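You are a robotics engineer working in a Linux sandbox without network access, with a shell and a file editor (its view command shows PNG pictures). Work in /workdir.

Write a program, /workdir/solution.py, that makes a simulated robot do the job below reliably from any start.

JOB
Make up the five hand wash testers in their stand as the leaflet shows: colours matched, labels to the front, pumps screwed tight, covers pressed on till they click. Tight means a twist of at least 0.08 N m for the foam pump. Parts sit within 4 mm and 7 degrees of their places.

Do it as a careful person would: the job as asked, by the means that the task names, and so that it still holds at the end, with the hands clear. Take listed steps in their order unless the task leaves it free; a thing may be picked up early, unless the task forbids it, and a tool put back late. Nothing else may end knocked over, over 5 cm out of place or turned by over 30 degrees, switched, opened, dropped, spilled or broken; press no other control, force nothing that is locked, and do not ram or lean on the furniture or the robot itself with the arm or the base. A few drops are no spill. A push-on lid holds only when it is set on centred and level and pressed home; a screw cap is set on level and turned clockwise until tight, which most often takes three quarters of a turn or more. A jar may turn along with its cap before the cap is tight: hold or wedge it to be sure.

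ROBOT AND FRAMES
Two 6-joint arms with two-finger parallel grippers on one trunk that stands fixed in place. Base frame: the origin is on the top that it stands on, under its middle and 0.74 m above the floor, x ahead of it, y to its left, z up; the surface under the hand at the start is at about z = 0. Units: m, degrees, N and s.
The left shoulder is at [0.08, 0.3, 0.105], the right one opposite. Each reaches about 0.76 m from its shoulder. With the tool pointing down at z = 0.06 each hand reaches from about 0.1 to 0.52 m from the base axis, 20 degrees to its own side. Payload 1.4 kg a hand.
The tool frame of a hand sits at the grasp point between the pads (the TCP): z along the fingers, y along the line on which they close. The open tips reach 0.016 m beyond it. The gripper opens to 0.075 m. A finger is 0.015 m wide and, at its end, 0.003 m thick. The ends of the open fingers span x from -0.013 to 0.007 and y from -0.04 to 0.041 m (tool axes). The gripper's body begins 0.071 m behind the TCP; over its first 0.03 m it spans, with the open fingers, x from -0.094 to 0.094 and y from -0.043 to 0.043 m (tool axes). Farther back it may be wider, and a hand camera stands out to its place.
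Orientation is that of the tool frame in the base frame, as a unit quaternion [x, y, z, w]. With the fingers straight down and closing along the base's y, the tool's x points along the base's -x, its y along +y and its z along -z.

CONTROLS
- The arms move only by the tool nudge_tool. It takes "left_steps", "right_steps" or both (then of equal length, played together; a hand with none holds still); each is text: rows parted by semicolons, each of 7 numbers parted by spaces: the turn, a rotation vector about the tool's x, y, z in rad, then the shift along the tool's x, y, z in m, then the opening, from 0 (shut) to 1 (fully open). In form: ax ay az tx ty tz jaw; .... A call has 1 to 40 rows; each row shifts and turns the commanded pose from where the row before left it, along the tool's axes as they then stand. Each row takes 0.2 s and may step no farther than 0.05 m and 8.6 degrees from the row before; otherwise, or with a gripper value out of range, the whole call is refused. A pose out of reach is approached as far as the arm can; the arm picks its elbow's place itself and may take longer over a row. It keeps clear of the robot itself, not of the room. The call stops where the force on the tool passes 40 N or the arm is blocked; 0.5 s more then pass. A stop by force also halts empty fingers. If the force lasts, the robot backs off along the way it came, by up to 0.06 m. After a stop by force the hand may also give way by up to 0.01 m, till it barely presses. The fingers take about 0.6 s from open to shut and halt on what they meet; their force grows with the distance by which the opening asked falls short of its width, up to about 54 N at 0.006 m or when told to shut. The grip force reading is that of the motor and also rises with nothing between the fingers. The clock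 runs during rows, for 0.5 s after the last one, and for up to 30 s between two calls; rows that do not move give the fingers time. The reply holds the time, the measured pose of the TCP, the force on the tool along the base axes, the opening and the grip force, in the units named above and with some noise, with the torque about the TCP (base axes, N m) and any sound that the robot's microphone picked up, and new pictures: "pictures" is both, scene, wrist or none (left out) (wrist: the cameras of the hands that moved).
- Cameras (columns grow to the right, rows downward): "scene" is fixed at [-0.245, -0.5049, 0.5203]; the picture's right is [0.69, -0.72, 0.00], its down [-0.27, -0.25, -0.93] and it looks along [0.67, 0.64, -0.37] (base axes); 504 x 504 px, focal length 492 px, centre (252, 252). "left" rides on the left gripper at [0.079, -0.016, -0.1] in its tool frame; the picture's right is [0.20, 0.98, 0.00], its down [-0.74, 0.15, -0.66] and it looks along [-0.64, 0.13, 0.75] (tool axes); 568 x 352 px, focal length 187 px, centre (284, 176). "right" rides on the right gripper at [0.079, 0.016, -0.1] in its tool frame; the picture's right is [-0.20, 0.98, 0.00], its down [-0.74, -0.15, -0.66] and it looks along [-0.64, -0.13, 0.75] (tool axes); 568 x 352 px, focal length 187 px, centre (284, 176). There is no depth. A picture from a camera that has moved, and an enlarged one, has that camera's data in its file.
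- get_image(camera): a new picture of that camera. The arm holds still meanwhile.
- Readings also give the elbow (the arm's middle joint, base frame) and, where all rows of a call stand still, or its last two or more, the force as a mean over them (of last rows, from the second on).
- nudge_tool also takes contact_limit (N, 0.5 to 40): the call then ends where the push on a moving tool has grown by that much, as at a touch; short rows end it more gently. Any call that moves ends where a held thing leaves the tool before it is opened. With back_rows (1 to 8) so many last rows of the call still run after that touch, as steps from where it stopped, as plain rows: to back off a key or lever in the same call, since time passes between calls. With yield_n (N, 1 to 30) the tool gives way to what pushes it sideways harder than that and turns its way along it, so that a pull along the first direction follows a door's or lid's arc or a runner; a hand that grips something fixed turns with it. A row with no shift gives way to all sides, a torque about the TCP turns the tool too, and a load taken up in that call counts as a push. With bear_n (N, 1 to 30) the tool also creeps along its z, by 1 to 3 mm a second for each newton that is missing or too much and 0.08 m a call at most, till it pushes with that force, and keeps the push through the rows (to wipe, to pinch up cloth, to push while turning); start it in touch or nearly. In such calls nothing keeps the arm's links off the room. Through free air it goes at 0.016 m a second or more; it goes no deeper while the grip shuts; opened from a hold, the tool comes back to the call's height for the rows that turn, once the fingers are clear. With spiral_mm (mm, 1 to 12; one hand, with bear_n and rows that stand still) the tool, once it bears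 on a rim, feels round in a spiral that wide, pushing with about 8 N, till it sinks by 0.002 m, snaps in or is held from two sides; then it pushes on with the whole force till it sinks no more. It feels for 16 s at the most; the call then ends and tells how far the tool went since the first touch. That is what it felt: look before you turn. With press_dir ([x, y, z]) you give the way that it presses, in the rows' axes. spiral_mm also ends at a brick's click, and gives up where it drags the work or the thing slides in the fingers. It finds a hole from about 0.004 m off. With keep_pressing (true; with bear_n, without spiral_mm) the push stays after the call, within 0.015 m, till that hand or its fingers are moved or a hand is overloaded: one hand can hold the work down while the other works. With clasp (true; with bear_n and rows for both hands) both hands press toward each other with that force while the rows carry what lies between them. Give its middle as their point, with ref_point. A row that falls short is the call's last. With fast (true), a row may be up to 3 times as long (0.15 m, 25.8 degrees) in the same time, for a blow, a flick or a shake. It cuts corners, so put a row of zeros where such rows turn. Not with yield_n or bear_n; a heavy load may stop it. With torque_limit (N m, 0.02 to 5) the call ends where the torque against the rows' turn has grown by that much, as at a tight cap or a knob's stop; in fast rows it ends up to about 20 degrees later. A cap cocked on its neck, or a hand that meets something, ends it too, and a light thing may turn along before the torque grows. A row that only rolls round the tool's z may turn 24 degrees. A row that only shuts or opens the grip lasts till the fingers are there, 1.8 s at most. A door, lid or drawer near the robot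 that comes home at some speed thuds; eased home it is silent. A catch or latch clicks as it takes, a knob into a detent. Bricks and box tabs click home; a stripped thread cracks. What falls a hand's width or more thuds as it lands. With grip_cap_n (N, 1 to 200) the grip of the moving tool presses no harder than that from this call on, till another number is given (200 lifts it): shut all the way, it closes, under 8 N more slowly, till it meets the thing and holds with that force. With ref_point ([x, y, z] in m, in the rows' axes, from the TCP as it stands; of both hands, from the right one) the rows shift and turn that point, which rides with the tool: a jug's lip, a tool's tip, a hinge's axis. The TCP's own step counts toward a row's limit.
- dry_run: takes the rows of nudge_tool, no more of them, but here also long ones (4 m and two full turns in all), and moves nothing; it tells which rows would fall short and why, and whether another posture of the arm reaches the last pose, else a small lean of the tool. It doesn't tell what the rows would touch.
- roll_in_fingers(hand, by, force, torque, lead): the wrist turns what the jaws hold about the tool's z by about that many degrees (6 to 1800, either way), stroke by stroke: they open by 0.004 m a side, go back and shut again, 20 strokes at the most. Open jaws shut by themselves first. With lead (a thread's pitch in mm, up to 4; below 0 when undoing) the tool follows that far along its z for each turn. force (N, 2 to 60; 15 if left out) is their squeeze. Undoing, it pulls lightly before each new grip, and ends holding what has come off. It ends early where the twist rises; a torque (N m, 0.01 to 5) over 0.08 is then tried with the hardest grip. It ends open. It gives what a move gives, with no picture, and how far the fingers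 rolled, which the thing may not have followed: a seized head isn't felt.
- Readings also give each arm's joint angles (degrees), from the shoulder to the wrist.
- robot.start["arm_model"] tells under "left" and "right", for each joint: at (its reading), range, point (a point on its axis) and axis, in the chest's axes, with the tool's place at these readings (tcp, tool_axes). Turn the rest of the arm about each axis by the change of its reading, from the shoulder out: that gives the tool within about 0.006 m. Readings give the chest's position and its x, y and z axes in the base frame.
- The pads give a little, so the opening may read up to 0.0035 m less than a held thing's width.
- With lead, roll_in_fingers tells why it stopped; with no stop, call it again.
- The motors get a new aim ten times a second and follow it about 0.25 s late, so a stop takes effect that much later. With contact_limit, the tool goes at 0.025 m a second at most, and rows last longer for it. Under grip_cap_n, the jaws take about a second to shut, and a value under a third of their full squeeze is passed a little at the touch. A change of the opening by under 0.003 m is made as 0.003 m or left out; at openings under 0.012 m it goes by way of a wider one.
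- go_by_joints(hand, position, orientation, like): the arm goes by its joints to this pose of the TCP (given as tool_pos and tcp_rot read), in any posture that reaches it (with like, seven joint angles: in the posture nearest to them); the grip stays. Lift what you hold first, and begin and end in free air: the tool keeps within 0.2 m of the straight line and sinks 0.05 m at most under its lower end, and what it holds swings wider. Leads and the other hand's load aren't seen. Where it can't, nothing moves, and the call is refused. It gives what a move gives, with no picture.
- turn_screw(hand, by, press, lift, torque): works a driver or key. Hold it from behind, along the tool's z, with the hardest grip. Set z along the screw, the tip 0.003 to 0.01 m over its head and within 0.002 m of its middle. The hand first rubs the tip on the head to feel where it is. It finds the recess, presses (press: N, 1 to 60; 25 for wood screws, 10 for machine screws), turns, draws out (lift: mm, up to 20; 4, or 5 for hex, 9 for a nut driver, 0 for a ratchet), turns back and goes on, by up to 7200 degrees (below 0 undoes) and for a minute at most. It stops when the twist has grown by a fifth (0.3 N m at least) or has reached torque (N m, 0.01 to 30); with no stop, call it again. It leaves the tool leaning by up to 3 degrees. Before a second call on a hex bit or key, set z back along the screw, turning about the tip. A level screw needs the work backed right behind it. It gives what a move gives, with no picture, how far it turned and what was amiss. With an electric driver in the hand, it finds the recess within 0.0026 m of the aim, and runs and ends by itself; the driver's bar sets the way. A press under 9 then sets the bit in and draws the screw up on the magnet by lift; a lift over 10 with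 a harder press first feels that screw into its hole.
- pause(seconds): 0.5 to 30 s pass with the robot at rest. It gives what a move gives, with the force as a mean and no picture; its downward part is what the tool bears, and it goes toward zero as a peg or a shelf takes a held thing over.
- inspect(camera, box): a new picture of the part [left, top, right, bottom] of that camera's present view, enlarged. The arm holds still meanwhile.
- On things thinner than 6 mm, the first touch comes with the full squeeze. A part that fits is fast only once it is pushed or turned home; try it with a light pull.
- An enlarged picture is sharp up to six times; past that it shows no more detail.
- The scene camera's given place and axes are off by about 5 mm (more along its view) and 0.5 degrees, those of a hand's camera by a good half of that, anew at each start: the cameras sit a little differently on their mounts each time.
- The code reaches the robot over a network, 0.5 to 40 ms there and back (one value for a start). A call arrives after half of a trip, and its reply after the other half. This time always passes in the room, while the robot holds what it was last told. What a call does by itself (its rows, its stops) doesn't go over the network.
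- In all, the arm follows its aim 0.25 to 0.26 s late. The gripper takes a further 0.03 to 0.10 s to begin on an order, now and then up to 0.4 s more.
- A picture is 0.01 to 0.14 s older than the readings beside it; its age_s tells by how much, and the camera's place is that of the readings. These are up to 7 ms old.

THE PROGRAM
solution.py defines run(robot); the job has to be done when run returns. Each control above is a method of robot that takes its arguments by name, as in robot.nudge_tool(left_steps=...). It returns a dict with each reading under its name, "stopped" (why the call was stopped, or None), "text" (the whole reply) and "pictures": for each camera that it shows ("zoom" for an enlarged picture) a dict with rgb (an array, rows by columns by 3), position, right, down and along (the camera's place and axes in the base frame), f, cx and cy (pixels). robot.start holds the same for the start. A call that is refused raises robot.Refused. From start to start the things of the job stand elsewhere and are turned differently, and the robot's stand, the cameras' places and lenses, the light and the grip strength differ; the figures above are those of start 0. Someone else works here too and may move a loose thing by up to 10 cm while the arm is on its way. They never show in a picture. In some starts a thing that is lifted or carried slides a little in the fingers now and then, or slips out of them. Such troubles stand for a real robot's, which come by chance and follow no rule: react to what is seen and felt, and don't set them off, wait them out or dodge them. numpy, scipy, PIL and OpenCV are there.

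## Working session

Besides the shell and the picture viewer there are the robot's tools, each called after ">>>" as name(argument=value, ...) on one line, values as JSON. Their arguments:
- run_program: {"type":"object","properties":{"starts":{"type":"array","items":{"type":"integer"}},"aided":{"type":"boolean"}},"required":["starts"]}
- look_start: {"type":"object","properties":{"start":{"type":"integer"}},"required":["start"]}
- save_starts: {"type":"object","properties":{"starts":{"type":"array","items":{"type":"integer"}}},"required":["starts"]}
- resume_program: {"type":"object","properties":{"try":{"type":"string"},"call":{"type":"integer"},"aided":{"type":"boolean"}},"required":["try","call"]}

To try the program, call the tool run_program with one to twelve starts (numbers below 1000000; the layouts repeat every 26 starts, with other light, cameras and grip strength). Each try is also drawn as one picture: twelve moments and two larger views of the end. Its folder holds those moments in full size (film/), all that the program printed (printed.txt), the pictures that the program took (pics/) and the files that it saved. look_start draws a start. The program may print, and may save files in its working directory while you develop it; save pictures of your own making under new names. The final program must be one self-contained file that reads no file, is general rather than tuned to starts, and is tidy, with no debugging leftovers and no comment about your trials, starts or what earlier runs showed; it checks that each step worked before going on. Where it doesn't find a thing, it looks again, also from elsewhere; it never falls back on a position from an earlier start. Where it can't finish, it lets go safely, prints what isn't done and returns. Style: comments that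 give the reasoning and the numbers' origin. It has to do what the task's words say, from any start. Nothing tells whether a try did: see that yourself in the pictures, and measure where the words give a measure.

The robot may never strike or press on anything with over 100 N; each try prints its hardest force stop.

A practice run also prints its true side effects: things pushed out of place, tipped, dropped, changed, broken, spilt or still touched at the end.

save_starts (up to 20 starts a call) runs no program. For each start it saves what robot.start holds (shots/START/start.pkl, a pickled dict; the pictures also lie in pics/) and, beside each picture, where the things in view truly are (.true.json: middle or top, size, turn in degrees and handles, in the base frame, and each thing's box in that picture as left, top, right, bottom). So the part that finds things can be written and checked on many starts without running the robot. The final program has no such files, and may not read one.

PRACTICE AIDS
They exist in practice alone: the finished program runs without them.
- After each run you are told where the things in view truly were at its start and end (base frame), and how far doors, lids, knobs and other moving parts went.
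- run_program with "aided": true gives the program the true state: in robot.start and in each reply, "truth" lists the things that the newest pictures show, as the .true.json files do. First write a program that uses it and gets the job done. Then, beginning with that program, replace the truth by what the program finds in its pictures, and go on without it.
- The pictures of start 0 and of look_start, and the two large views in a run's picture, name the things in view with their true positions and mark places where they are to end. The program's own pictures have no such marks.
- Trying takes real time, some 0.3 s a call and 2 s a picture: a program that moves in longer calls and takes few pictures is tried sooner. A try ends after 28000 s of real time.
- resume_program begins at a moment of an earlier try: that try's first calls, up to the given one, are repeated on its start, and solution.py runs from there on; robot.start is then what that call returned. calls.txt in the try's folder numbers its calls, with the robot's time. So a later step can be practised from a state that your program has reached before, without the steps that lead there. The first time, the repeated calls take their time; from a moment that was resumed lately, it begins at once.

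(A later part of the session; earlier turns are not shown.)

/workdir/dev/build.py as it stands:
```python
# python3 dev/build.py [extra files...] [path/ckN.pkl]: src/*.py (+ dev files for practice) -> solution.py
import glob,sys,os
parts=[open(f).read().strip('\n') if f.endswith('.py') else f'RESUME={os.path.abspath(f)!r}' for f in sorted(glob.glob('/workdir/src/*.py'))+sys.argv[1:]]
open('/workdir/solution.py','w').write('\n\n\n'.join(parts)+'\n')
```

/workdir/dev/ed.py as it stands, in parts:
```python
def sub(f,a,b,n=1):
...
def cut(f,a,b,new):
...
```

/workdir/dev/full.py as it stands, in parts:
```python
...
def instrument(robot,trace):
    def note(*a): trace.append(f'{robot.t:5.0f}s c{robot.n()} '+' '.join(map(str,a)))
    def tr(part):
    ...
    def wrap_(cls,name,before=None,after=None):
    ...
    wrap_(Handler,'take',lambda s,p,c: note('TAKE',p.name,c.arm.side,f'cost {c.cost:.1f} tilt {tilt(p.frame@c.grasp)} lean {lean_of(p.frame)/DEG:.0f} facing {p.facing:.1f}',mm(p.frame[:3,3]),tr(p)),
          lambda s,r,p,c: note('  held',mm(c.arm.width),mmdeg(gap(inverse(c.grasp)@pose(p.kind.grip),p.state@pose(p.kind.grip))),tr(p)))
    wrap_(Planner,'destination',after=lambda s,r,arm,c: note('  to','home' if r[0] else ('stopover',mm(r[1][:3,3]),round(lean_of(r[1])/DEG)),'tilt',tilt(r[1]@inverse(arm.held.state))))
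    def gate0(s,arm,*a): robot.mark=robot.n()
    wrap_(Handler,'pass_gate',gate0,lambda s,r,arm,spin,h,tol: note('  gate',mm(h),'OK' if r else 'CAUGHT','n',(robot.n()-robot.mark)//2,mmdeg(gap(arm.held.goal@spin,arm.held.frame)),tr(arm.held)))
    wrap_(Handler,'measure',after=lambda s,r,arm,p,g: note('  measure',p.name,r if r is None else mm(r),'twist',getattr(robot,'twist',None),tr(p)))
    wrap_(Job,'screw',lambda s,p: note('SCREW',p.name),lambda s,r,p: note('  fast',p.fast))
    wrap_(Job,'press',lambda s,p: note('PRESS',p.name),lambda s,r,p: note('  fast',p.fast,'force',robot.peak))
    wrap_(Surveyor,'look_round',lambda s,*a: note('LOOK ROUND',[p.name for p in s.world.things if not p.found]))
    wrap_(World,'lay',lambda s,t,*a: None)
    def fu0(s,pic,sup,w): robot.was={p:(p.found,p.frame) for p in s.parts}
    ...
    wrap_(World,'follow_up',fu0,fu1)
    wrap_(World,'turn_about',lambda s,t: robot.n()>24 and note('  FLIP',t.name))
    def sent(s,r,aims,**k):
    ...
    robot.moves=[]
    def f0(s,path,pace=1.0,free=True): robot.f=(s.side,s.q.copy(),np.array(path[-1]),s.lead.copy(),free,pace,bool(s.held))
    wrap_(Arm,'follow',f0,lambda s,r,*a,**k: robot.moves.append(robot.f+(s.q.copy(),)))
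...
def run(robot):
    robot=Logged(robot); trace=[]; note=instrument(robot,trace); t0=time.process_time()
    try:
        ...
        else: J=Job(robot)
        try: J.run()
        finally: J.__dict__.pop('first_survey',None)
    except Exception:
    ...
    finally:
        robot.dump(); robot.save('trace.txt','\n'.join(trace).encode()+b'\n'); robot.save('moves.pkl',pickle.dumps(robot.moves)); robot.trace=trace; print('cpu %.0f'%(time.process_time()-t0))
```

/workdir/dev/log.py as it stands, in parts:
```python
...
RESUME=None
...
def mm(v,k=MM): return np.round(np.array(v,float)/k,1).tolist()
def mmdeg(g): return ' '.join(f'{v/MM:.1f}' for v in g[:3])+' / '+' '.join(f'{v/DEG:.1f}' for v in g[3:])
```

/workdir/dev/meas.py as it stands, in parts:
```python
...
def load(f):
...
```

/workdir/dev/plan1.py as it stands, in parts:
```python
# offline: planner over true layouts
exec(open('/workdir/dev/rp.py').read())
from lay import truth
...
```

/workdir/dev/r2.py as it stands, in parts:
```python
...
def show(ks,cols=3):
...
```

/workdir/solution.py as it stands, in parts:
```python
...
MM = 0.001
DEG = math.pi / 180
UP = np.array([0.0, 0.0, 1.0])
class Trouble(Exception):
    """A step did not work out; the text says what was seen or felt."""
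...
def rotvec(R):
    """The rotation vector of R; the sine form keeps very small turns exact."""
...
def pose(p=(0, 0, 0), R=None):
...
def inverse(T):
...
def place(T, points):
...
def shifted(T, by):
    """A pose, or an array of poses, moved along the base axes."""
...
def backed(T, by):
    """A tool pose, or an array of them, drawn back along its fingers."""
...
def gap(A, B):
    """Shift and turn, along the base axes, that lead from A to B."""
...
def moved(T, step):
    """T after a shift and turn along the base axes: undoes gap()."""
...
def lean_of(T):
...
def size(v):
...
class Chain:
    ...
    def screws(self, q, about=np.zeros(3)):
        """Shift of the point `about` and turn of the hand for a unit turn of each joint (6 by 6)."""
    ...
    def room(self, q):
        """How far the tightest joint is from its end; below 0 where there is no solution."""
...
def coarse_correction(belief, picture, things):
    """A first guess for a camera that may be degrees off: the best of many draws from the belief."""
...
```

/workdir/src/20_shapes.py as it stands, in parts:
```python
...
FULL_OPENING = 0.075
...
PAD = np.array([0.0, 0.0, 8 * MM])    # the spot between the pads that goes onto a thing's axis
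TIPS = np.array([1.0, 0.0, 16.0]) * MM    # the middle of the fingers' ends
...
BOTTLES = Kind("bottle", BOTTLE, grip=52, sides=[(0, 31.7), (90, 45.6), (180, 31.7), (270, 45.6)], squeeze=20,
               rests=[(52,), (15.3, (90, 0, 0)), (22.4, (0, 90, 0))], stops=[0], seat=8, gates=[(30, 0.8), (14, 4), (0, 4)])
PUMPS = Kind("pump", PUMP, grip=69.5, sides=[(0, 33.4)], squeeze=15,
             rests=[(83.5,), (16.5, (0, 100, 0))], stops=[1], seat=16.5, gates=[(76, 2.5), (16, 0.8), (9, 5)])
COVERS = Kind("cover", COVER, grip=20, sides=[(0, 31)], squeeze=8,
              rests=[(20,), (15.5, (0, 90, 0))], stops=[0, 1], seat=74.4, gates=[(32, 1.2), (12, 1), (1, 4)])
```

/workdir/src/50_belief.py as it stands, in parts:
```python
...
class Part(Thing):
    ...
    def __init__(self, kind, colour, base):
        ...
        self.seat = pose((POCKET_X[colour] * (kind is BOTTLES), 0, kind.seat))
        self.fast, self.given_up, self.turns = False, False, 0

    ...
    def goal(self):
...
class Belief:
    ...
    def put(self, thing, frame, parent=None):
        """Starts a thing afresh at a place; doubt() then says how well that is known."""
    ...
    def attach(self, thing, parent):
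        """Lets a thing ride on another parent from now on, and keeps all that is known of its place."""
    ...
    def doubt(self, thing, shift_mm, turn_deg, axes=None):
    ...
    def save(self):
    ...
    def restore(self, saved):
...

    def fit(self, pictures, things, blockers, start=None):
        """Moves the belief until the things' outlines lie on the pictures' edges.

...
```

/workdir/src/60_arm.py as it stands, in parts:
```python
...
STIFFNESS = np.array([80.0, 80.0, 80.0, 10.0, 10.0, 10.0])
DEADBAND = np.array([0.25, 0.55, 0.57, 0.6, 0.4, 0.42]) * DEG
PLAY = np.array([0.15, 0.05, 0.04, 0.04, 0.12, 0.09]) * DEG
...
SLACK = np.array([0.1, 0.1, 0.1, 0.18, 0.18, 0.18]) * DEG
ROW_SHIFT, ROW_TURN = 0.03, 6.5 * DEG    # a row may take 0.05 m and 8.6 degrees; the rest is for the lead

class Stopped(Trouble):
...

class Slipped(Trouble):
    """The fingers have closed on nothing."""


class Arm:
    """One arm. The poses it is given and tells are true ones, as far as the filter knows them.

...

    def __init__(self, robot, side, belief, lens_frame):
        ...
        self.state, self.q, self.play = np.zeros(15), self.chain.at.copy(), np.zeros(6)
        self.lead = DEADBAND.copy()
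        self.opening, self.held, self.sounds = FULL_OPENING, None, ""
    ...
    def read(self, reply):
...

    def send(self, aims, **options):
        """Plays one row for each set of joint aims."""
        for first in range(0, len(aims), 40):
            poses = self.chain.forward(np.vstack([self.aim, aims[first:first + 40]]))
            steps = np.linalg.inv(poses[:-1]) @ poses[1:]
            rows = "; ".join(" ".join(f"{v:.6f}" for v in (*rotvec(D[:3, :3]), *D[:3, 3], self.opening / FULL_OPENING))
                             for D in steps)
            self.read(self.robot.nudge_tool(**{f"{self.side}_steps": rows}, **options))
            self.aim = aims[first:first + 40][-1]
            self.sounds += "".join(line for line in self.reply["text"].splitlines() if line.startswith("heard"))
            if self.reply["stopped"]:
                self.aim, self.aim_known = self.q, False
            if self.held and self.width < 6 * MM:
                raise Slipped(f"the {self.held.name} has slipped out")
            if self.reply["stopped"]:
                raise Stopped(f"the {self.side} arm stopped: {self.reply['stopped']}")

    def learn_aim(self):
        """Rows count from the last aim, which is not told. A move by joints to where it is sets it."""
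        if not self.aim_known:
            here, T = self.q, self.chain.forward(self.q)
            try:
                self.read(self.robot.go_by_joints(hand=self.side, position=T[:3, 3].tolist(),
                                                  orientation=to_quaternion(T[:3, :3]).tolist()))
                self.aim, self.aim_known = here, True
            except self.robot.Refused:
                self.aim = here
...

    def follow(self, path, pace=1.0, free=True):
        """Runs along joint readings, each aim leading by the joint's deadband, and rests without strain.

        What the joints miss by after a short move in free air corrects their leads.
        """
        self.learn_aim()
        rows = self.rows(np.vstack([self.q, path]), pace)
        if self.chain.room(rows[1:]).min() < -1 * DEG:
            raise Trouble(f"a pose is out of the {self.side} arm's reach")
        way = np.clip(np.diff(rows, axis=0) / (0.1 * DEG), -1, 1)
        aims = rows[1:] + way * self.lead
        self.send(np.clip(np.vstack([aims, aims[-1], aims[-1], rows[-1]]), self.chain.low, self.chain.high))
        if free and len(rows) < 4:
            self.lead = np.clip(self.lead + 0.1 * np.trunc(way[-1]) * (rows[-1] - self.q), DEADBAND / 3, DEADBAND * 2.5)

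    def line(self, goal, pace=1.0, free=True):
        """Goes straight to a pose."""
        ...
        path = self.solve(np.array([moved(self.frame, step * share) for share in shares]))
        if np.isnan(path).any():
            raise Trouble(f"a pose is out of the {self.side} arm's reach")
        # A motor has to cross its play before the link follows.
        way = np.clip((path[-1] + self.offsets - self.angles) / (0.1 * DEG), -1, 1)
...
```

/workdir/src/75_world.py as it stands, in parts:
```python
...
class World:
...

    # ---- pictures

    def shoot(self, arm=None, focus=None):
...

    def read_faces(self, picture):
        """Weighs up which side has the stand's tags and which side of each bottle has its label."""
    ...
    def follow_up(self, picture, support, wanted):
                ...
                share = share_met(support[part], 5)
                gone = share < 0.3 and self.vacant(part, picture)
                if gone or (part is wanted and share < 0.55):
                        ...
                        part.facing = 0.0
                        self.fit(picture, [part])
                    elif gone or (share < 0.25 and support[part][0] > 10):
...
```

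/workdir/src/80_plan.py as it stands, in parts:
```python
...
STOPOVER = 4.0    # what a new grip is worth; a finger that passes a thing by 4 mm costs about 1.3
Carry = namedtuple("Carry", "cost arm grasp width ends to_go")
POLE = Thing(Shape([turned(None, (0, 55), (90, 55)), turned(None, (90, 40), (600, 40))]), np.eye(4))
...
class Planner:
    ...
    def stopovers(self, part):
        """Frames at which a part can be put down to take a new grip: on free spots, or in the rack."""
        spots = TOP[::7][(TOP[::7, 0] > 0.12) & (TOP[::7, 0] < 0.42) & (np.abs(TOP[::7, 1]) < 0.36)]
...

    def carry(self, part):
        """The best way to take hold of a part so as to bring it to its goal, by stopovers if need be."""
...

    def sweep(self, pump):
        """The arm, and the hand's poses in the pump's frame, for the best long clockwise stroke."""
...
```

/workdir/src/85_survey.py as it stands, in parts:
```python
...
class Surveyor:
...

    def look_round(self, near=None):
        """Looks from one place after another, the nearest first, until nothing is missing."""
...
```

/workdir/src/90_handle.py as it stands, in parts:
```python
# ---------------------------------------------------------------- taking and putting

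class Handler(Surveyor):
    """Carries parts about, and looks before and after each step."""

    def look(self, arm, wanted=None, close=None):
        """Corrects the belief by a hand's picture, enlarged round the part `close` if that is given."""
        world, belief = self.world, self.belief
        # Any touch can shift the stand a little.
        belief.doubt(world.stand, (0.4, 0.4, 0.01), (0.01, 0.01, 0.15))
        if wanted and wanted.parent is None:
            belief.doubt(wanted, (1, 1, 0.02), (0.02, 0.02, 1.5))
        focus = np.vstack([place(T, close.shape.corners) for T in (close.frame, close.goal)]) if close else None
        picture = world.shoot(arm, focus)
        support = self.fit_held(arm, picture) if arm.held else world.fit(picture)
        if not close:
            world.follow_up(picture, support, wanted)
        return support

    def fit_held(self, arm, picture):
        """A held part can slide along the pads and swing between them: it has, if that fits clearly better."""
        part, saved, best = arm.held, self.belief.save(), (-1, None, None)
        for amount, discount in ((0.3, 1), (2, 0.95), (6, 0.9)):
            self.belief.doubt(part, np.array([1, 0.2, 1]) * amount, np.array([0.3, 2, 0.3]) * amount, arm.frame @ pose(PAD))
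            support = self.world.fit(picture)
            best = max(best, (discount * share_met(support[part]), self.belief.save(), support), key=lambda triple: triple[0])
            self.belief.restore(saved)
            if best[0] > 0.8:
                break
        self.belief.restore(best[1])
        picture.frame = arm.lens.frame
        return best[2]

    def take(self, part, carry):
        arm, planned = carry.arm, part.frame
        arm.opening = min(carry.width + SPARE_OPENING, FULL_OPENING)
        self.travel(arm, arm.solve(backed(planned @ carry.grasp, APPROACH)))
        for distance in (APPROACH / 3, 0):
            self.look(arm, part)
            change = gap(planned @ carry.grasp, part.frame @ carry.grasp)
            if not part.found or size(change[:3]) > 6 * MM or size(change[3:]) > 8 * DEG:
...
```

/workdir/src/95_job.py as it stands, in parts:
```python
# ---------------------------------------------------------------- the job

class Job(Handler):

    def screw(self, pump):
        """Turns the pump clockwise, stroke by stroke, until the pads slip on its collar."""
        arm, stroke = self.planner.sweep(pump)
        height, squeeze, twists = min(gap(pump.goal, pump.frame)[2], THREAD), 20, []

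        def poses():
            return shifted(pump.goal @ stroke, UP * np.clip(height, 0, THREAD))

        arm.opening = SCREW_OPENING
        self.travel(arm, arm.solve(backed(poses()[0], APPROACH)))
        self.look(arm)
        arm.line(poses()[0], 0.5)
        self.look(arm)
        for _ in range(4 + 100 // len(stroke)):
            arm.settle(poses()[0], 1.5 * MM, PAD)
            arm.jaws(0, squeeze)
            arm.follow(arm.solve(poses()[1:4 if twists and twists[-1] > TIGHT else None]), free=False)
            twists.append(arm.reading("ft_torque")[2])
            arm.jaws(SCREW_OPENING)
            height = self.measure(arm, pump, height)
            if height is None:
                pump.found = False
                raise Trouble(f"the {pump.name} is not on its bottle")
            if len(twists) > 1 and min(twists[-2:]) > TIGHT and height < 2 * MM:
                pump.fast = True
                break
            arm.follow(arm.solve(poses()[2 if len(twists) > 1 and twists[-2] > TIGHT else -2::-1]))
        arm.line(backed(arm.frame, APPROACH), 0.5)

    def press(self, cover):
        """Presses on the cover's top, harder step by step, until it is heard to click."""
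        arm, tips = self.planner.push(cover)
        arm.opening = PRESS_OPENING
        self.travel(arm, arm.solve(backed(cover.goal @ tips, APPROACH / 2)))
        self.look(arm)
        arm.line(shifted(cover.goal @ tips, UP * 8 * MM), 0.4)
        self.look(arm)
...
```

```bash
cd /workdir; cp /tmp/30_old.py src/30_picture.py; cat > dev/tw.py <<'E'
import pickle,sys,numpy as np
for d in sys.argv[1:]:
    st,calls=pickle.load(open(d+'/log.pkl','rb'))[:2]; prev=None; out=[]
    N=[(k+1,kw,r) for k,(n,kw,r) in enumerate(calls) if n=='nudge_tool' and not isinstance(r,str)]
    for (k0,w0,r0),(k,kw,r),(k2,w2,r2) in zip(N,N[1:],N[2:]):
        side='left' if 'left_steps' in kw else 'right'; key=side+'_steps'
        if key in w2 and float(kw[key].split()[-1])==0 and abs(float(w2[key].split()[-1])-44/75)<.002:
            n=kw[key].count(';')+1
            print(k,side,n,'before',r0[side+'_ft_torque'][2],'end',r[side+'_ft_torque'],r[side+'_contact_force'],'open',r2[side+'_ft_torque'][2],'grip',r[side+'_grip_force'],r['stopped'] or '')
E
python3 dev/tw.py runs/021_start22 runs/021_start15
```

```text
219 left 29 before -0.01 end [0.0, -0.03, -0.04] [0.3, -0.1, -0.1] open 0.02 grip 17.0 
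230 left 29 before -0.02 end [-0.02, -0.03, -0.08] [-1.3, 3.5, -1.4] open 0.01 grip 16.3 
237 left 29 before 0.02 end [-0.02, -0.04, 0.04] [-1.4, 1.7, -1.4] open 0.02 grip 16.7 
244 left 29 before -0.02 end [-0.01, 0.03, -0.06] [-0.7, 1.3, -1.0] open -0.01 grip 16.8 
251 left 29 before -0.02 end [-0.03, -0.01, 0.01] [-1.3, 3.2, -1.4] open -0.02 grip 16.7 
258 left 29 before -0.05 end [-0.03, 0.11, 0.26] [-0.2, 2.4, -0.3] open 0.04 grip 19.4 
265 left 10 before -0.01 end [0.01, 0.0, 0.37] [-0.1, -1.9, 0.8] open 0.06 grip 16.9 
302 right 29 before 0.02 end [0.03, -0.06, -0.03] [0.1, -0.4, 0.2] open 0.02 grip 17.3 
309 right 29 before 0.02 end [-0.02, -0.04, 0.0] [0.2, 0.2, 0.0] open -0.03 grip 17.1 
315 right 29 before 0.0 end [0.01, 0.02, 0.02] [0.8, 0.2, -0.6] open -0.02 grip 17.2 
321 right 29 before -0.02 end [-0.04, 0.01, 0.01] [1.0, 1.8, 1.0] open 0.02 grip 16.3 
328 right 29 before -0.01 end [0.02, 0.0, 0.03] [0.5, 0.5, 0.8] open 0.0 grip 16.2 
335 right 29 before 0.04 end [0.03, -0.06, 0.04] [-0.7, -1.4, 0.0] open 0.0 grip 16.9 
342 right 29 before -0.01 end [-0.05, -0.05, 0.32] [2.3, 1.9, 0.8] open 0.06 grip 16.0 
352 right 10 before 0.0 end [0.0, 0.0, 0.41] [1.5, 0.7, 0.7] open 0.05 grip 17.8 
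415 right 29 before 0.02 end [0.01, 0.08, 0.02] [-3.0, -0.4, -0.6] open -0.01 grip 16.5 
422 right 29 before -0.02 end [0.08, 0.01, 0.03] [-1.0, -0.1, -1.2] open -0.01 grip 16.3 
428 right 29 before -0.03 end [-0.01, -0.01, -0.05] [-1.6, -0.5, -2.0] open 0.01 grip 16.2 
436 right 29 before -0.02 end [0.04, -0.05, 0.04] [-1.0, -0.6, -0.3] open 0.03 grip 17.2 
442 right 29 before -0.02 end [0.0, -0.06, 0.38] [0.4, -0.1, -1.2] open 0.04 grip 16.7 
448 right 10 before -0.02 end [-0.05, -0.01, 0.3] [-0.3, 1.1, 1.1] open 0.04 grip 18.7 
482 left 22 before -0.03 end [0.02, 0.01, 0.02] [0.4, -0.1, 1.1] open -0.01 grip 17.1 
489 left 22 before 0.0 end [-0.04, 0.02, 0.06] [-0.6, -0.7, -0.2] open 0.0 grip 16.1 
497 left 22 before -0.04 end [0.03, 0.04, 0.0] [0.7, -1.9, 2.1] open 0.01 grip 16.2 
506 left 22 before 0.05 end [0.06, 0.08, 0.06] [-1.4, 0.3, 0.3] open 0.0 grip 15.6 
515 left 22 before 0.01 end [0.0, -0.03, -0.02] [-0.7, -0.3, 0.3] open 0.01 grip 16.6 
521 left 22 before -0.01 end [-0.05, -0.06, 0.17] [-0.3, -0.7, 0.2] open 0.04 grip 16.4 
217 left 29 before 0.02 end [-0.03, 0.02, -0.03] [1.3, 0.4, -0.1] open -0.01 grip 17.3 
224 left 29 before -0.03 end [0.0, 0.01, 0.01] [0.0, -1.5, 0.0] open 0.02 grip 17.4 
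231 left 29 before -0.01 end [-0.03, 0.07, -0.03] [-0.6, 0.1, 0.4] open -0.03 grip 17.6 
238 left 29 before -0.01 end [-0.03, 0.09, -0.02] [-3.1, 1.7, -0.4] open -0.01 grip 17.3 
246 left 29 before -0.03 end [-0.01, -0.07, 0.2] [-3.0, 2.3, -0.1] open 0.07 grip 19.0 
254 left 10 before 0.0 end [0.0, 0.04, 0.32] [-1.2, -0.4, -0.7] open 0.03 grip 17.7 
301 left 29 before 0.0 end [-0.03, -0.01, 0.01] [0.2, 0.2, 0.0] open 0.01 grip 17.9 
312 left 29 before 0.01 end [-0.05, -0.03, -0.05] [-1.6, 1.0, -0.1] open -0.02 grip 18.4 
321 left 29 before 0.0 end [0.01, 0.02, -0.05] [-2.0, 0.8, 0.0] open -0.02 grip 17.5 
328 left 29 before -0.02 end [-0.02, 0.0, 0.04] [-1.0, -0.4, 0.8] open -0.03 grip 16.5 
347 left 29 before 0.03 end [-0.01, -0.07, 0.18] [-2.1, 1.4, -0.4] open 0.02 grip 16.8 
354 left 10 before 0.02 end [-0.02, -0.02, 0.16] [1.1, -0.9, -0.1] open 0.02 grip 16.9 
390 left 29 before 0.0 end [-0.03, -0.05, 0.02] [-0.4, -1.2, -0.5] open 0.03 grip 16.5 
397 left 29 before -0.01 end [-0.01, 0.01, 0.03] [-0.1, -0.9, -0.2] open 0.0 grip 17.5 
403 left 29 before 0.02 end [-0.03, 0.02, 0.0] [-0.9, 0.0, -0.2] open -0.05 grip 15.6 
410 left 29 before 0.0 end [-0.02, 0.02, 0.0] [-0.1, -0.4, 0.7] open -0.02 grip 17.4 
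417 left 29 before 0.0 end [0.0, 0.02, 0.25] [0.6, -0.9, 0.5] open 0.02 grip 18.6 
```

```bash
cd /workdir; python3 - <<'E'
import sys; sys.path.insert(0,'/workdir/dev')
from ed import *
# ---- arm
sub('60_arm.py','DEADBAND = np.array([0.25, 0.55, 0.57, 0.6, 0.4, 0.42]) * DEG','DEADBAND = np.array([0.4, 0.68, 0.62, 0.66, 0.55, 0.5]) * DEG')
sub('60_arm.py','ROW_SHIFT, ROW_TURN = 0.03, 6.5 * DEG    # a row may take 0.05 m and 8.6 degrees; the rest is for the lead','ROW_SHIFT, ROW_TURN = 0.033, 7.2 * DEG    # a row may take 0.05 m and 8.6 degrees; the rest is for the lead')
sub('60_arm.py','self.lead = DEADBAND.copy()','self.sag = np.zeros(6)')
cut('60_arm.py','    def send(self','    def learn_aim','''    def send(self, aims, **options):
        """Plays one row for each set of joint aims, or several where one would be too long."""
        path = [self.aim]
        for aim in aims:
            step = gap(*self.chain.forward(np.array([path[-1], aim])))
            path.extend(np.linspace(path[-1], aim, 2 + int(max(size(step[:3]) / 0.047, size(step[3:]) / (8.3 * DEG))))[1:])
        for first in range(0, len(path) - 1, 40):
            stretch = np.array(path[first:first + 41])
            poses = self.chain.forward(stretch)
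            rows = "; ".join(" ".join(f"{v:.6f}" for v in (*rotvec(D[:3, :3]), *D[:3, 3], self.opening / FULL_OPENING))
                             for D in np.linalg.inv(poses[:-1]) @ poses[1:])
            self.read(self.robot.nudge_tool(**{f"{self.side}_steps": rows}, pictures="none", **options))
            self.aim, stopped = stretch[-1], self.reply["stopped"]
            self.sounds += "".join(line for line in self.reply["text"].splitlines() if line.startswith("heard"))
            if stopped:
                self.aim, self.aim_known = self.q, False
                raise Stopped(f"the {self.side} arm stopped: {stopped}")
            if self.held and self.empty:
                raise Trouble(f"the {self.held.name} has slipped out")

    @property
    def empty(self):
        """Whether the fingers are nearer together than any part is wide where it can be held."""
        return self.width < 14 * MM

''')
cut('60_arm.py','    def follow(self','    def line(','''    def follow(self, path, pace=1.0, free=True):
        """Runs along joint readings, each aim leading by the joint's deadband, and rests without strain.

        What the joints then miss by in free air is partly the arm's weight, and is allowed for next time.
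        """
        if self.chain.room(np.array(path)).min() < -1 * DEG:
            raise Trouble(f"a pose is out of the {self.side} arm's reach")
        self.learn_aim()
        rows = self.rows(np.vstack([self.q, path]), pace)
        aims = rows[1:] + np.clip(np.diff(rows, axis=0) / (0.1 * DEG), -1, 1) * DEADBAND
        self.send(np.clip(np.vstack([aims, aims[-1], aims[-1], rows[-1]]) + self.sag, self.chain.low, self.chain.high))
        if free:
            ran = np.abs(rows[-1] - rows[max(len(rows) - 4, 0)]) > 0.3 * DEG
            self.sag = np.clip(self.sag + 0.3 * ran * (rows[-1] - self.q), -1.5 * DEG, 1.5 * DEG)

''')
sub('60_arm.py','''        if np.isnan(path).any():
            raise Trouble(f"a pose is out of the {self.side} arm's reach")
''','')
cut('60_arm.py','class Slipped','class Arm','')
# ---- world
cut('75_world.py','    def fit(self, picture','    def read_faces','''    def fit(self, *pictures):
        """Corrects the belief by pictures of one moment and tells how well each thing's outline was met.

        If little fits, the first one's camera may be far off and is searched for; if that fails too,
        the pictures are not used.
        """
        things, saved = self.known(), self.belief.save()
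        for search in (False, True):
            start = coarse_correction(self.belief, pictures[0], things) if search else None
            support = self.belief.fit(pictures, things, things, start)
            if share_met(sum(support.values(), np.zeros(2))) > 0.3:
                for picture in pictures:
                    self.read_faces(picture)
                return support
            self.belief.restore(saved)
        for picture in pictures:
            picture.frame = picture.camera.frame
        return {thing: counts * (1, 0) for thing, counts in support.items()}

''')
sub('75_world.py','self.fit(picture, [part])','self.belief.fit([picture], [part], self.known())')
sub('75_world.py','gone = share < 0.3 and self.vacant(part, picture)','gone = share < 0.3 and support[part][0] > 8 and self.vacant(part, picture)')
# ---- planner
cut('80_plan.py','    def carry(self','    def sweep(','''    def costs(self, part, frames):
        """By frame, arm, spin and grasp: the cost of holding the part there."""
        kind = part.kind
        return np.stack([self.rate_grasps(arm, part, frames, kind.grasps, kind.widths) for arm in self.world.arms], 1)

    def detours(self, part, at_goal):
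        """Stopovers, the cost of each grasp at each of them, and the cost of getting on from there."""
        frames = self.stopovers(part)
        there = self.costs(part, frames).min(2)
        onward = at_goal
        for _ in range(2):
            to_go = STOPOVER + (there + onward).min((1, 2))
            onward = np.minimum(at_goal, (there + to_go[:, None, None]).min(0))
        return frames, to_go, onward

    def carry(self, part):
        """The best way to take hold of a part so as to bring it to its goal, by stopovers if need be."""
        taking, onward = self.costs(part, part.frame[None])[0], self.costs(part, part.goal[None])[0].min(1)
        if (taking + onward[:, None]).min() > STOPOVER:
            onward = self.detours(part, onward)[2]
        cost = taking + onward[:, None]
        a, s, g = np.unravel_index(cost.argmin(), cost.shape)
        return Carry(cost.min(), self.world.arms[a], part.kind.spins[s] @ part.kind.grasps[g], part.kind.widths[g])

    def destination(self, arm, onward=True):
        """Where to take the held part as it really lies in the hand: whether to its goal, and the frame there.

        The place that it came from is the last resort, and the first if it is not to go onward.
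        """
        part, grasp = arm.held, inverse(arm.held.state)[None]

        def rate(frames):
            return self.rate_grasps(arm, part, frames, grasp, arm.width)[..., 0]

        ends, cost = part.goal[None], rate(part.goal[None]) + (0 if onward else np.inf)
        if cost.min() > STOPOVER:
            frames, to_go, _ = self.detours(part, self.costs(part, part.goal[None])[0].min(1))
            ends = np.concatenate([ends, [part.origin], frames])
            cost = np.concatenate([cost, rate(ends[1:2]) + 50 * onward, rate(frames) + np.minimum(to_go, 100)[:, None]])
        if np.isinf(cost.min()):
            raise Trouble(f"the {part.name} can't be put down as it lies in the hand")
        end, s = np.unravel_index(cost.argmin(), cost.shape)
        return end == 0, ends[end] @ part.kind.spins[s]

''')
sub('80_plan.py','"cost arm grasp width ends to_go"','"cost arm grasp width"')
sub('80_plan.py','to take a new grip: on free spots, or in the rack."""','on free spots, to take a new grip."""')
sub('50_belief.py','self.fast, self.given_up, self.turns = False, False, 0','self.origin, self.fast, self.given_up, self.turns = None, False, False, 0')
sub('20_shapes.py','gates=[(30, 0.8), (14, 4), (0, 4)]','gates=[(31, 1), (14, 4), (0, 4)]')
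sub('20_shapes.py','gates=[(76, 2.5), (16, 0.8), (9, 5)]','gates=[(77, 2.5), (17, 1), (10, 5)]')
sub('20_shapes.py','gates=[(32, 1.2), (12, 1), (1, 4)]','gates=[(33, 1.3), (13, 1), (1, 4)]')
open('/workdir/src/90_handle.py','w').write('''# ---------------------------------------------------------------- taking and putting

class Handler(Surveyor):
    """Carries parts about, and looks before and after each step."""

    def look(self, arm, wanted=None):
        """Corrects the belief by a hand's whole picture, which also shows whether things have been moved."""
        self.world.allow_for_touches(wanted)
        picture = self.world.shoot(arm)
        self.world.follow_up(picture, self.world.fit(picture), wanted)

    def examine(self, arm, part):
        """Corrects the belief by close views of a part, and tells how much of its outline they show.

        The hand's camera looks almost along the part and judges its height badly; the scene camera
        sees it from the side.
        """
        world, belief = self.world, self.belief
        world.allow_for_touches()
        frames = [part.frame] + [part.goal] * (size(gap(part.frame, part.goal)[:3]) < 0.1)
        focus = np.vstack([place(T, part.shape.corners) for T in frames])
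        pictures = world.shoot(arm, focus), world.shoot(None, focus)
        if part is not arm.held:
            return share_met(world.fit(*pictures)[part])
        # A held part can slide along the pads and swing between them: it has, if that fits clearly better.
        saved, best = belief.save(), (-1, None)
        for amount, discount in ((0.5, 1), (4, 0.85), (12, 0.75)):
            belief.doubt(part, np.array([1, 0.2, 1]) * amount, np.array([0.4, 1.6, 0.4]) * amount, arm.frame @ pose(PAD))
            best = max(best, (discount * share_met(world.fit(*pictures)[part]), belief.save()), key=lambda pair: pair[0])
            belief.restore(saved)
            if best[0] > (0.65 if amount < 1 else 0.35):
                break
        belief.restore(best[1])
        return best[0]

    def take(self, part, carry):
        arm, part.origin = carry.arm, part.frame
        arm.opening = min(carry.width + SPARE_OPENING, FULL_OPENING)
        self.travel(arm, arm.solve(backed(part.frame @ carry.grasp, APPROACH)))
        for distance in (APPROACH / 3, 0):
            self.look(arm, part)
            change = gap(part.origin @ carry.grasp, part.frame @ carry.grasp)
            if not part.found or size(change[:3]) > 6 * MM or size(change[3:]) > 8 * DEG:
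                raise Trouble(f"the {part.name} is not as it was")
            arm.line(backed(part.frame @ carry.grasp, distance), 0.5)
        self.look(arm)
        arm.settle(part.frame @ carry.grasp, 1.5 * MM, PAD)
        rise = self.planner.rise(part, part.frame)
        arm.jaws(0, part.kind.squeeze)
        if abs(arm.width - carry.width) > 4 * MM:
            part.found = False
            raise Trouble(f"the fingers did not close on the {part.name}")
        self.belief.attach(part, arm)
        arm.held, arm.sounds = part, ""
        self.belief.doubt(part, (0.7, 1.5, 0.3), (1, 1, 3), arm.frame @ pose(PAD))
        arm.line(shifted(arm.frame, UP * rise), 0.4, free=False)
        self.examine(arm, part)

    def hold_at(self, arm, frame, height):
        """The hand's pose that has the held part at a height over the frame."""
        return shifted(frame @ inverse(arm.held.state), UP * height)

    def deliver(self, arm, onward=True):
        """Takes the held part to its seat, or to a stopover on the way there."""
        part = arm.held
        home, frame = self.planner.destination(arm, onward)
        spin, rise = inverse(part.goal) @ frame, self.planner.rise(part, frame)
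        self.travel(arm, arm.solve(self.hold_at(arm, frame, rise)))
        self.look(arm)
        self.examine(arm, part)
        if home:
            return self.insert(arm, spin)
        arm.settle(self.hold_at(arm, frame, rise), 2.5 * MM)
        arm.line(self.hold_at(arm, frame, 0), 0.3, free=False)
        self.let_go(arm, None)
        self.world.lay(part, frame, 2, 4)
        self.look(arm, part)

    def insert(self, arm, spin):
        part = arm.held
        for _ in range(4):
            if all(self.pass_gate(arm, spin, *gate) for gate in part.kind.gates):
                part.fast = "snap" in arm.sounds
                self.let_go(arm, part.base)
                self.measure(arm, part, part.state[2, 3] - part.seat[2, 3])
                return
            arm.line(shifted(arm.frame, UP * (part.kind.gates[0, 0] + 5 * MM - gap(part.goal, part.frame)[2])), 0.3, free=False)
        raise Trouble(f"the {part.name} does not go in")

    def pass_gate(self, arm, spin, height, tolerance):
        """Lines the held part up at a height over its seat. False if it is caught higher up."""
        part = arm.held
        for attempt in range(6):
            arm.line(self.hold_at(arm, part.goal @ spin, height), 0.25, free=height == part.kind.gates[0, 0])
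            self.examine(arm, part)
            miss = gap(part.goal @ spin, part.frame)
            if miss[2] > height + 5 * MM:
                return False
            # The joints move in jerks of a millimetre or so: what is nearly good will do after some tries.
            if size(miss[:2]) + 0.02 * size(miss[3:]) < tolerance + attempt * 0.25 * MM:
                break
        return True

    def let_go(self, arm, parent):
        part, arm.held = arm.held, None
        self.belief.attach(part, parent)
        arm.jaws(min(arm.width + SPARE_OPENING, FULL_OPENING))
        arm.line(backed(arm.frame, APPROACH), 0.5, free=False)

    def measure(self, arm, part, guess):
        """How high a part stands over its seat. It counts as lost if it is not seen there."""
        self.belief.put(part, shifted(part.goal, UP * guess), part.base)
        self.belief.doubt(part, (0.6, 0.6, 3), (2, 2, 0) if part.kind.round else (0.7, 0.7, 1.5))
        if self.examine(arm, part) < 0.25:
            self.world.lose(part)
            raise Trouble(f"the {part.name} is not in its place")
        return gap(part.goal, part.frame)[2]
''')
sub('75_world.py','''    # ---- pictures
''','''    def lose(self, part):
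        self.belief.attach(part, None)
        part.found = part.fast = False

    def allow_for_touches(self, wanted=None):
        """Any touch can shift the stand a little, and the part that a hand is after."""
        self.belief.doubt(self.stand, (0.4, 0.4, 0.01), (0.01, 0.01, 0.15))
        if wanted and wanted.parent is None:
            self.belief.doubt(wanted, (1, 1, 0.02), (0.02, 0.02, 1.5))

    # ---- pictures
''')
open('/workdir/src/95_job.py','w').write('''# ---------------------------------------------------------------- the job

THREAD = 6 * MM    # how far a pump sinks from where its thread takes, in about two turns
TIGHT = 0.12    # N m as read: the 0.08 asked for, and the reading's noise; a free pump reads 0.06 at most


class Job(Handler):

    def screw(self, pump):
        """Turns the pump clockwise, stroke by stroke, until the pads twice slip on its collar.

        They slip at 0.011 N m for each newton of squeeze, so 20 N tightens well and spares the thread.
        """
        arm, stroke = self.planner.sweep(pump)
        height, squeeze, tight = gap(pump.goal, pump.frame)[2], 20, False

        def poses():
            return shifted(pump.goal @ stroke, UP * np.clip(height, 0, THREAD))

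        arm.opening = SCREW_OPENING
        self.travel(arm, arm.solve(backed(poses()[0], APPROACH)))
        self.look(arm)
        arm.line(poses()[0], 0.5)
        self.look(arm)
        for _ in range(4 + 100 // len(stroke)):
            first = max(len(stroke) - 4, 0) if tight else 0
            path = arm.solve(poses())
            here = np.abs(path - arm.q).sum(1).argmin()
            if here > first:
                arm.follow(path[first:here][::-1])
            arm.settle(poses()[first], 2 * MM, PAD)
            was_tight, tight = tight, self.twist(arm, path[first + 1:], squeeze) > TIGHT
            height = self.measure(arm, pump, height)
            if tight and was_tight:
                pump.fast = height < 2 * MM
                break
            if height < 0.5 * MM and not tight:
                squeeze = min(squeeze + 4, 36)
        arm.line(backed(arm.frame, APPROACH), 0.5)

    def twist(self, arm, path, squeeze):
        """One stroke with the fingers shut. Tells the twist at its end."""
        arm.jaws(0, squeeze)
        try:
            arm.follow(path, free=False)
        except Stopped as stop:
            # Pads that slip on the collar can be taken for a part that leaves the hand.
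            if "left the tool" not in str(stop):
                raise
        twist = arm.reading("ft_torque")[2]
        arm.jaws(SCREW_OPENING)
        return twist

    def press(self, cover):
        """Presses on the cover's top, harder step by step, until it is heard to click."""
        arm, tips = self.planner.push(cover)
        arm.opening = PRESS_OPENING
        self.travel(arm, arm.solve(backed(cover.goal @ tips, APPROACH / 2)))
        self.look(arm)
        arm.line(shifted(cover.goal @ tips, UP * 8 * MM), 0.4)
        self.look(arm)
        arm.settle(shifted(cover.goal @ tips, UP * 8 * MM), 1.2 * MM, TIPS)
        touch = arm.solve(shifted(cover.goal @ tips, UP * 2 * MM)) + arm.sag
        per_newton = -arm.chain.screws(arm.angles, place(arm.frame, TIPS) - arm.shift)[2] / STIFFNESS
        arm.sounds = ""
        for force in range(5, 41, 5):
            aim = touch + force * per_newton
            arm.send(np.array([(arm.aim + aim) / 2, aim, aim, aim]))
            if "snap" in arm.sounds:
                cover.fast = True
                break
        arm.send(np.linspace(arm.aim, touch, 4)[1:])
        arm.line(backed(arm.frame, APPROACH / 2), 0.5, free=False)
        self.measure(arm, cover, 0)

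    def advance(self, parts):
        """Does the next step for one of the parts: fastens one that is on its base, or moves the easiest."""
        for part in parts:
            if part.placed:
                part.turns += 1
                return self.screw(part) if part.kind is PUMPS else self.press(part)
        carry, part = min(((self.planner.carry(part), part) for part in parts), key=lambda pair: pair[0].cost + pair[1].turns)
        part.turns += 1
        if np.isinf(carry.cost):
            raise Trouble(f"no hand can bring the {part.name} to its place")
        self.take(part, carry)
        self.deliver(carry.arm)

    def recover(self, arm):
        """Gets a hand empty and into free air after a step has gone wrong."""
        if arm.held:
            part, arm.held = arm.held, None
            arm.jaws(0)
            if arm.empty:
                self.world.lose(part)
            else:
                arm.held = part
                arm.line(shifted(arm.frame, UP * self.planner.rise(part, part.frame)), 0.4, free=False)
                self.deliver(arm, onward=False)
        if self.planner.hemmed_in(arm):
            arm.jaws(max(arm.opening, min(arm.width + SPARE_OPENING, FULL_OPENING)))
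            arm.line(backed(arm.frame, APPROACH), 0.4, free=False)

    def done(self, part):
        return part.placed and (part.fast or part.kind is BOTTLES)

    def work_through(self, parts):
        """Works until these parts are done or given up. True if that came about without a mishap."""
        while True:
            self.look_round()
            waiting = [part for part in parts if part.found and not self.done(part) and part.turns < 8
                       and (part.kind is BOTTLES or self.done(part.base))]
            if not waiting:
                return
            self.advance(waiting)

    def work(self):
        world = self.world
        self.first_survey()
        for _ in range(30):
            try:
                for arm in self.arms:
                    self.recover(arm)
                for parts in (world.bottles, world.pumps, world.covers):
                    self.work_through(parts)
                return
            except (Trouble, world.robot.Refused) as trouble:
                print(trouble)

    def finish(self):
        """Lets go, takes the hands away and tells what is not done."""
        for arm in self.arms:
            try:
                if arm.held:
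                    self.let_go(arm, None)
                self.park(arm)
            except (Trouble, self.world.robot.Refused) as trouble:
                print(trouble)
        undone = [part.name for part in self.world.parts if not self.done(part)]
        print("Not done: " + ", ".join(undone) if undone else "All five testers are made up.")


def run(robot):
    job = Job(robot)
    job.work()
    job.finish()
''')
cut('85_survey.py','    def look_round',None,'''    def look_round(self):
        """Looks from one place after another until no part is missing and each bottle's front is known."""
        world, stills = self.world, []

        def open_questions():
            return [part for part in world.parts if not part.given_up
                    and (not part.found or (part.kind is BOTTLES and part.facing < 1.5))]

        if not open_questions():
            return
        near = open_questions()[0].frame[:3, 3]
        views = [(arm, lookout(arm, *view)) for view in LOOKOUTS + MORE_LOOKOUTS for arm in self.arms]
        views.sort(key=lambda view: (view[0].side == "left") != (near[1] > 0))
        for arm, q in [(None, None)] + [(arm, None) for arm in self.arms] + views:
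            if q is not None:
                self.travel(arm, q)
            picture = world.shoot(arm)
            world.fit(picture)
            stills.append(picture.still())
            for part in open_questions():
                if not part.found and len(stills) > 2:
                    world.find(part, stills, 0.58 - 0.012 * len(stills))
                    if part.found:
                        for still in stills:
                            world.read_faces(still)
            if not open_questions():
                return
        for part in open_questions():
            part.given_up = True
''')
E
python3 - <<'E'
s=open('/workdir/dev/full.py').read()
s=s.replace("lambda s,r,arm,c: note('  to'","lambda s,r,arm,*c,**k: note('  to'")
s=s.replace("(robot.n()-robot.mark)//2","(robot.n()-robot.mark)//3")
s=s.replace("wrap_(Surveyor,'look_round',lambda s,*a: note('LOOK ROUND',[p.name for p in s.world.things if not p.found]))\n    wrap_(World,'lay',lambda s,t,*a: None)",
"""def lr0(s): robot.lr=(robot.n(),[p.name for p in s.world.things if not p.found],[(p.colour,round(p.facing,1)) for p in s.world.bottles if p.facing<1.5],[p for p in s.world.parts if not p.found])
    wrap_(Surveyor,'look_round',lr0,lambda s,r: robot.n()>robot.lr[0] and note('LOOKED ROUND from',*robot.lr[:3],[(p.name,p.found,mm(p.frame[:3,3]),round(lean_of(p.frame)/DEG),tr(p)) for p in robot.lr[3]]))
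    def ex0(s,arm,p): robot.st=p.state
    def ex1(s,r,arm,p):
        robot.share=round(float(r),2); g=gap(robot.st@pose(p.kind.grip),p.state@pose(p.kind.grip))
        if p is arm.held and (size(g[:3])>2.5*MM or size(g[3:])>4*DEG or r<.35): note('    slid',mmdeg(g),'share',robot.share,tr(p))
    wrap_(Handler,'examine',ex0,ex1)
    seen=[]
    def shot(s,r,*a):
        hands=[arm.frame[:3,3] for arm in s.arms]
        for t in robot.truth or []:
            c=np.array(t['centre']); old=[x for x in seen if x[0]==t['name']]
            if min([size(x[1]-c) for x in old]+[1])>.004:
                seen.append((t['name'],c))
                if robot.n()>22 and min(size(h-c) for h in hands)>.075 and not (RESUME and len(robot.calls)<12): note('  TRUE NEW',t['name'],mm(c),t['yaw'],t.get('tilt'))
    wrap_(World,'shoot',after=shot)""")
s=s.replace("s.lead.copy()","s.sag.copy()")
s=s.replace("mm(r),'twist'","mm(r),'share',robot.share,'twist'").replace("mm(c.arm.width),","mm(c.arm.width),'share',robot.share,")
s=s.replace("try: J.run()\n","try: J.work(); J.finish()\n")
s=s.replace("robot.n()>24 and note('  FLIP',t.name)","robot.n()>24 and t.facing>.3 and note('  FLIP',t.name,t.facing)")
s=s.replace("print('cpu %.0f'%(time.process_time()-t0))","print('cpu %.0f wall %.0f'%(time.process_time()-t0,time.time()-w0))").replace("t0=time.process_time()","t0=time.process_time(); w0=time.time()")
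open('/workdir/dev/full.py','w').write(s)
E
python3 dev/build.py dev/log.py dev/full.py; python3 -c "import ast;ast.parse(open('solution.py').read())"; python3 -m pyflakes solution.py 2>&1 | head; grep -n "carry\.\|destination" dev/plan1.py
```

```text
python3.13: No module named pyflakes
```

>>> run_program(starts=[22,15], aided=true)

```text
start 22: the program ran to its end; ended at 1859 s after 1427 calls; force stops 1, the hardest at 40 N; side effects: none; picture: runs/023_start22/film.png
truly, at the start (base frame, m): tester stand middle [0.202, 0.044, 0.017], turned -80.0 degrees; tester bottle middle [0.41, 0.151, 0.044], turned -102.0 degrees; tester bottle middle [0.479, 0.378, 0.044], turned -34.0 degrees; tester bottle middle [0.314, -0.019, 0.044], turned -49.0 degrees; tester bottle middle [0.4, 0.332, 0.044], turned -34.0 degrees; tester bottle middle [0.406, 0.23, 0.044], turned -135.0 degrees; foam pump middle [0.414, -0.036, 0.065], turned -88.0 degrees; pump cover middle [0.277, 0.29, 0.017], turned 117.0 degrees; foam pump middle [0.418, -0.186, 0.065], turned -38.0 degrees; pump cover middle [0.301, 0.17, 0.017], turned 93.0 degrees; foam pump middle [0.413, 0.014, 0.065], turned 12.0 degrees; pump cover middle [0.332, 0.225, 0.017], turned 107.0 degrees; foam pump middle [0.416, -0.086, 0.065], turned 62.0 degrees; pump cover middle [0.341, 0.094, 0.017], turned -140.0 degrees; foam pump middle [0.417, -0.136, 0.065], turned 112.0 degrees; pump cover middle [0.237, 0.392, 0.017], turned 100.0 degrees
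truly, at the end (base frame, m): tester stand middle [0.2, 0.045, 0.017], turned -86.0 degrees; tester bottle middle [0.19, 0.197, 0.052], turned -86.0 degrees; tester bottle middle [0.196, 0.121, 0.052], turned -86.0 degrees; tester bottle middle [0.2, 0.045, 0.052], turned -87.0 degrees; tester bottle middle [0.205, -0.032, 0.052], turned -86.0 degrees; tester bottle middle [0.21, -0.107, 0.052], turned -86.0 degrees; foam pump middle [0.19, 0.197, 0.075], turned -84.0 degrees; pump cover middle [0.19, 0.197, 0.116], turned 98.0 degrees; foam pump middle [0.196, 0.121, 0.075], turned 156.0 degrees; pump cover middle [0.196, 0.121, 0.117], turned 70.0 degrees; foam pump middle [0.2, 0.045, 0.075], turned -12.0 degrees; pump cover middle [0.2, 0.045, 0.116], turned 97.0 degrees; foam pump middle [0.206, -0.031, 0.086], turned 93.0 degrees; pump cover middle [0.341, 0.094, 0.017], turned -140.0 degrees; foam pump middle [0.21, -0.107, 0.075], turned 144.0 degrees; pump cover middle [0.21, -0.107, 0.116], turned -124.0 degrees
the blue pump is not in its place
the left arm stopped: stopped in row 14 (left hand): the arm was blocked (forearm on something outside); the commanded pose is now the measured one
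a pose is out of the left arm's reach
the left arm stopped: stopped in row 3 (left hand): the force on the tool passed its limit at 40 N (the readings are from after the stop); the commanded pose is now the measured one
a pose is out of the left arm's reach
the orange cover does not go in
the orange cover does not go in
a pose is out of the left arm's reach
a pose is out of the left arm's reach
a pose is out of the left arm's reach
Not done: yellow cover, blue cover, blue pump
cpu 244 wall 1941

start 15: the program ran to its end; ended at 736 s after 116 calls; force stops 0; side effects: os tile5 tipped; os tile6 tipped; os tile5 was pushed out of place; os tile6 was pushed out of place; picture: runs/023_start15/film.png
truly, at the start (base frame, m): tester stand middle [0.223, 0.166, 0.017], turned -92.0 degrees; tester bottle middle [0.311, 0.064, 0.044], turned 136.0 degrees; tester bottle middle [0.416, 0.389, 0.044], turned -28.0 degrees; tester bottle middle [0.352, 0.15, 0.044], turned -6.0 degrees; tester bottle middle [0.406, 0.295, 0.044], turned 118.0 degrees; tester bottle middle [0.172, 0.417, 0.044], turned 89.0 degrees; foam pump middle [0.406, 0.036, 0.065], turned -91.0 degrees; pump cover middle [0.335, 0.332, 0.017], turned 85.0 degrees; foam pump middle [0.383, -0.178, 0.018], turned -155.0 degrees; pump cover middle [0.335, 0.258, 0.017], turned -37.0 degrees; foam pump middle [0.407, 0.086, 0.065], turned 9.0 degrees; pump cover middle [0.317, 0.39, 0.017], turned 82.0 degrees; foam pump middle [0.405, -0.014, 0.065], turned 59.0 degrees; pump cover middle [0.347, 0.203, 0.017], turned 96.0 degrees; foam pump middle [0.404, -0.064, 0.065], turned 109.0 degrees; pump cover middle [0.361, 0.459, 0.017], turned -173.0 degrees
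truly, at the end (base frame, m): tester stand middle [0.223, 0.166, 0.017], turned -92.0 degrees; tester bottle middle [0.311, 0.064, 0.044], turned 136.0 degrees; tester bottle middle [0.351, -0.297, 0.049], turned -91.0 degrees; tester bottle middle [0.352, 0.15, 0.044], turned -6.0 degrees; tester bottle middle [0.406, 0.295, 0.044], turned 118.0 degrees; tester bottle middle [0.172, 0.417, 0.044], turned 89.0 degrees; foam pump middle [0.406, 0.036, 0.065], turned -91.0 degrees; pump cover middle [0.335, 0.332, 0.017], turned 85.0 degrees; foam pump middle [0.383, -0.178, 0.018], turned -155.0 degrees; pump cover middle [0.335, 0.258, 0.017], turned -37.0 degrees; foam pump middle [0.407, 0.086, 0.065], turned 9.0 degrees; pump cover middle [0.317, 0.39, 0.017], turned 82.0 degrees; foam pump middle [0.405, -0.014, 0.065], turned 59.0 degrees; pump cover middle [0.347, 0.203, 0.017], turned 96.0 degrees; foam pump middle [0.404, -0.064, 0.065], turned 109.0 degrees; pump cover middle [0.361, 0.459, 0.017], turned -173.0 degrees
no hand can bring the blue bottle to its place
no hand can bring the blue bottle to its place
no hand can bring the blue bottle to its place
no hand can bring the blue bottle to its place
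no hand can bring the blue bottle to its place
no hand can bring the blue bottle to its place
no hand can bring the blue bottle to its place
no hand can bring the blue bottle to its place
no hand can bring the orange bottle to its place
no hand can bring the orange bottle to its place
no hand can bring the orange bottle to its place
no hand can bring the orange bottle to its place
no hand can bring the orange bottle to its place
no hand can bring the orange bottle to its place
no hand can bring the orange bottle to its place
no hand can bring the orange bottle to its place
Not done: pink bottle, yellow bottle, green bottle, blue bottle, orange bottle, pink cover, yellow cover, green cover, blue cover, orange cover, pink pump, yellow pump, green pump, blue pump, orange pump
cpu 625 wall 994
```

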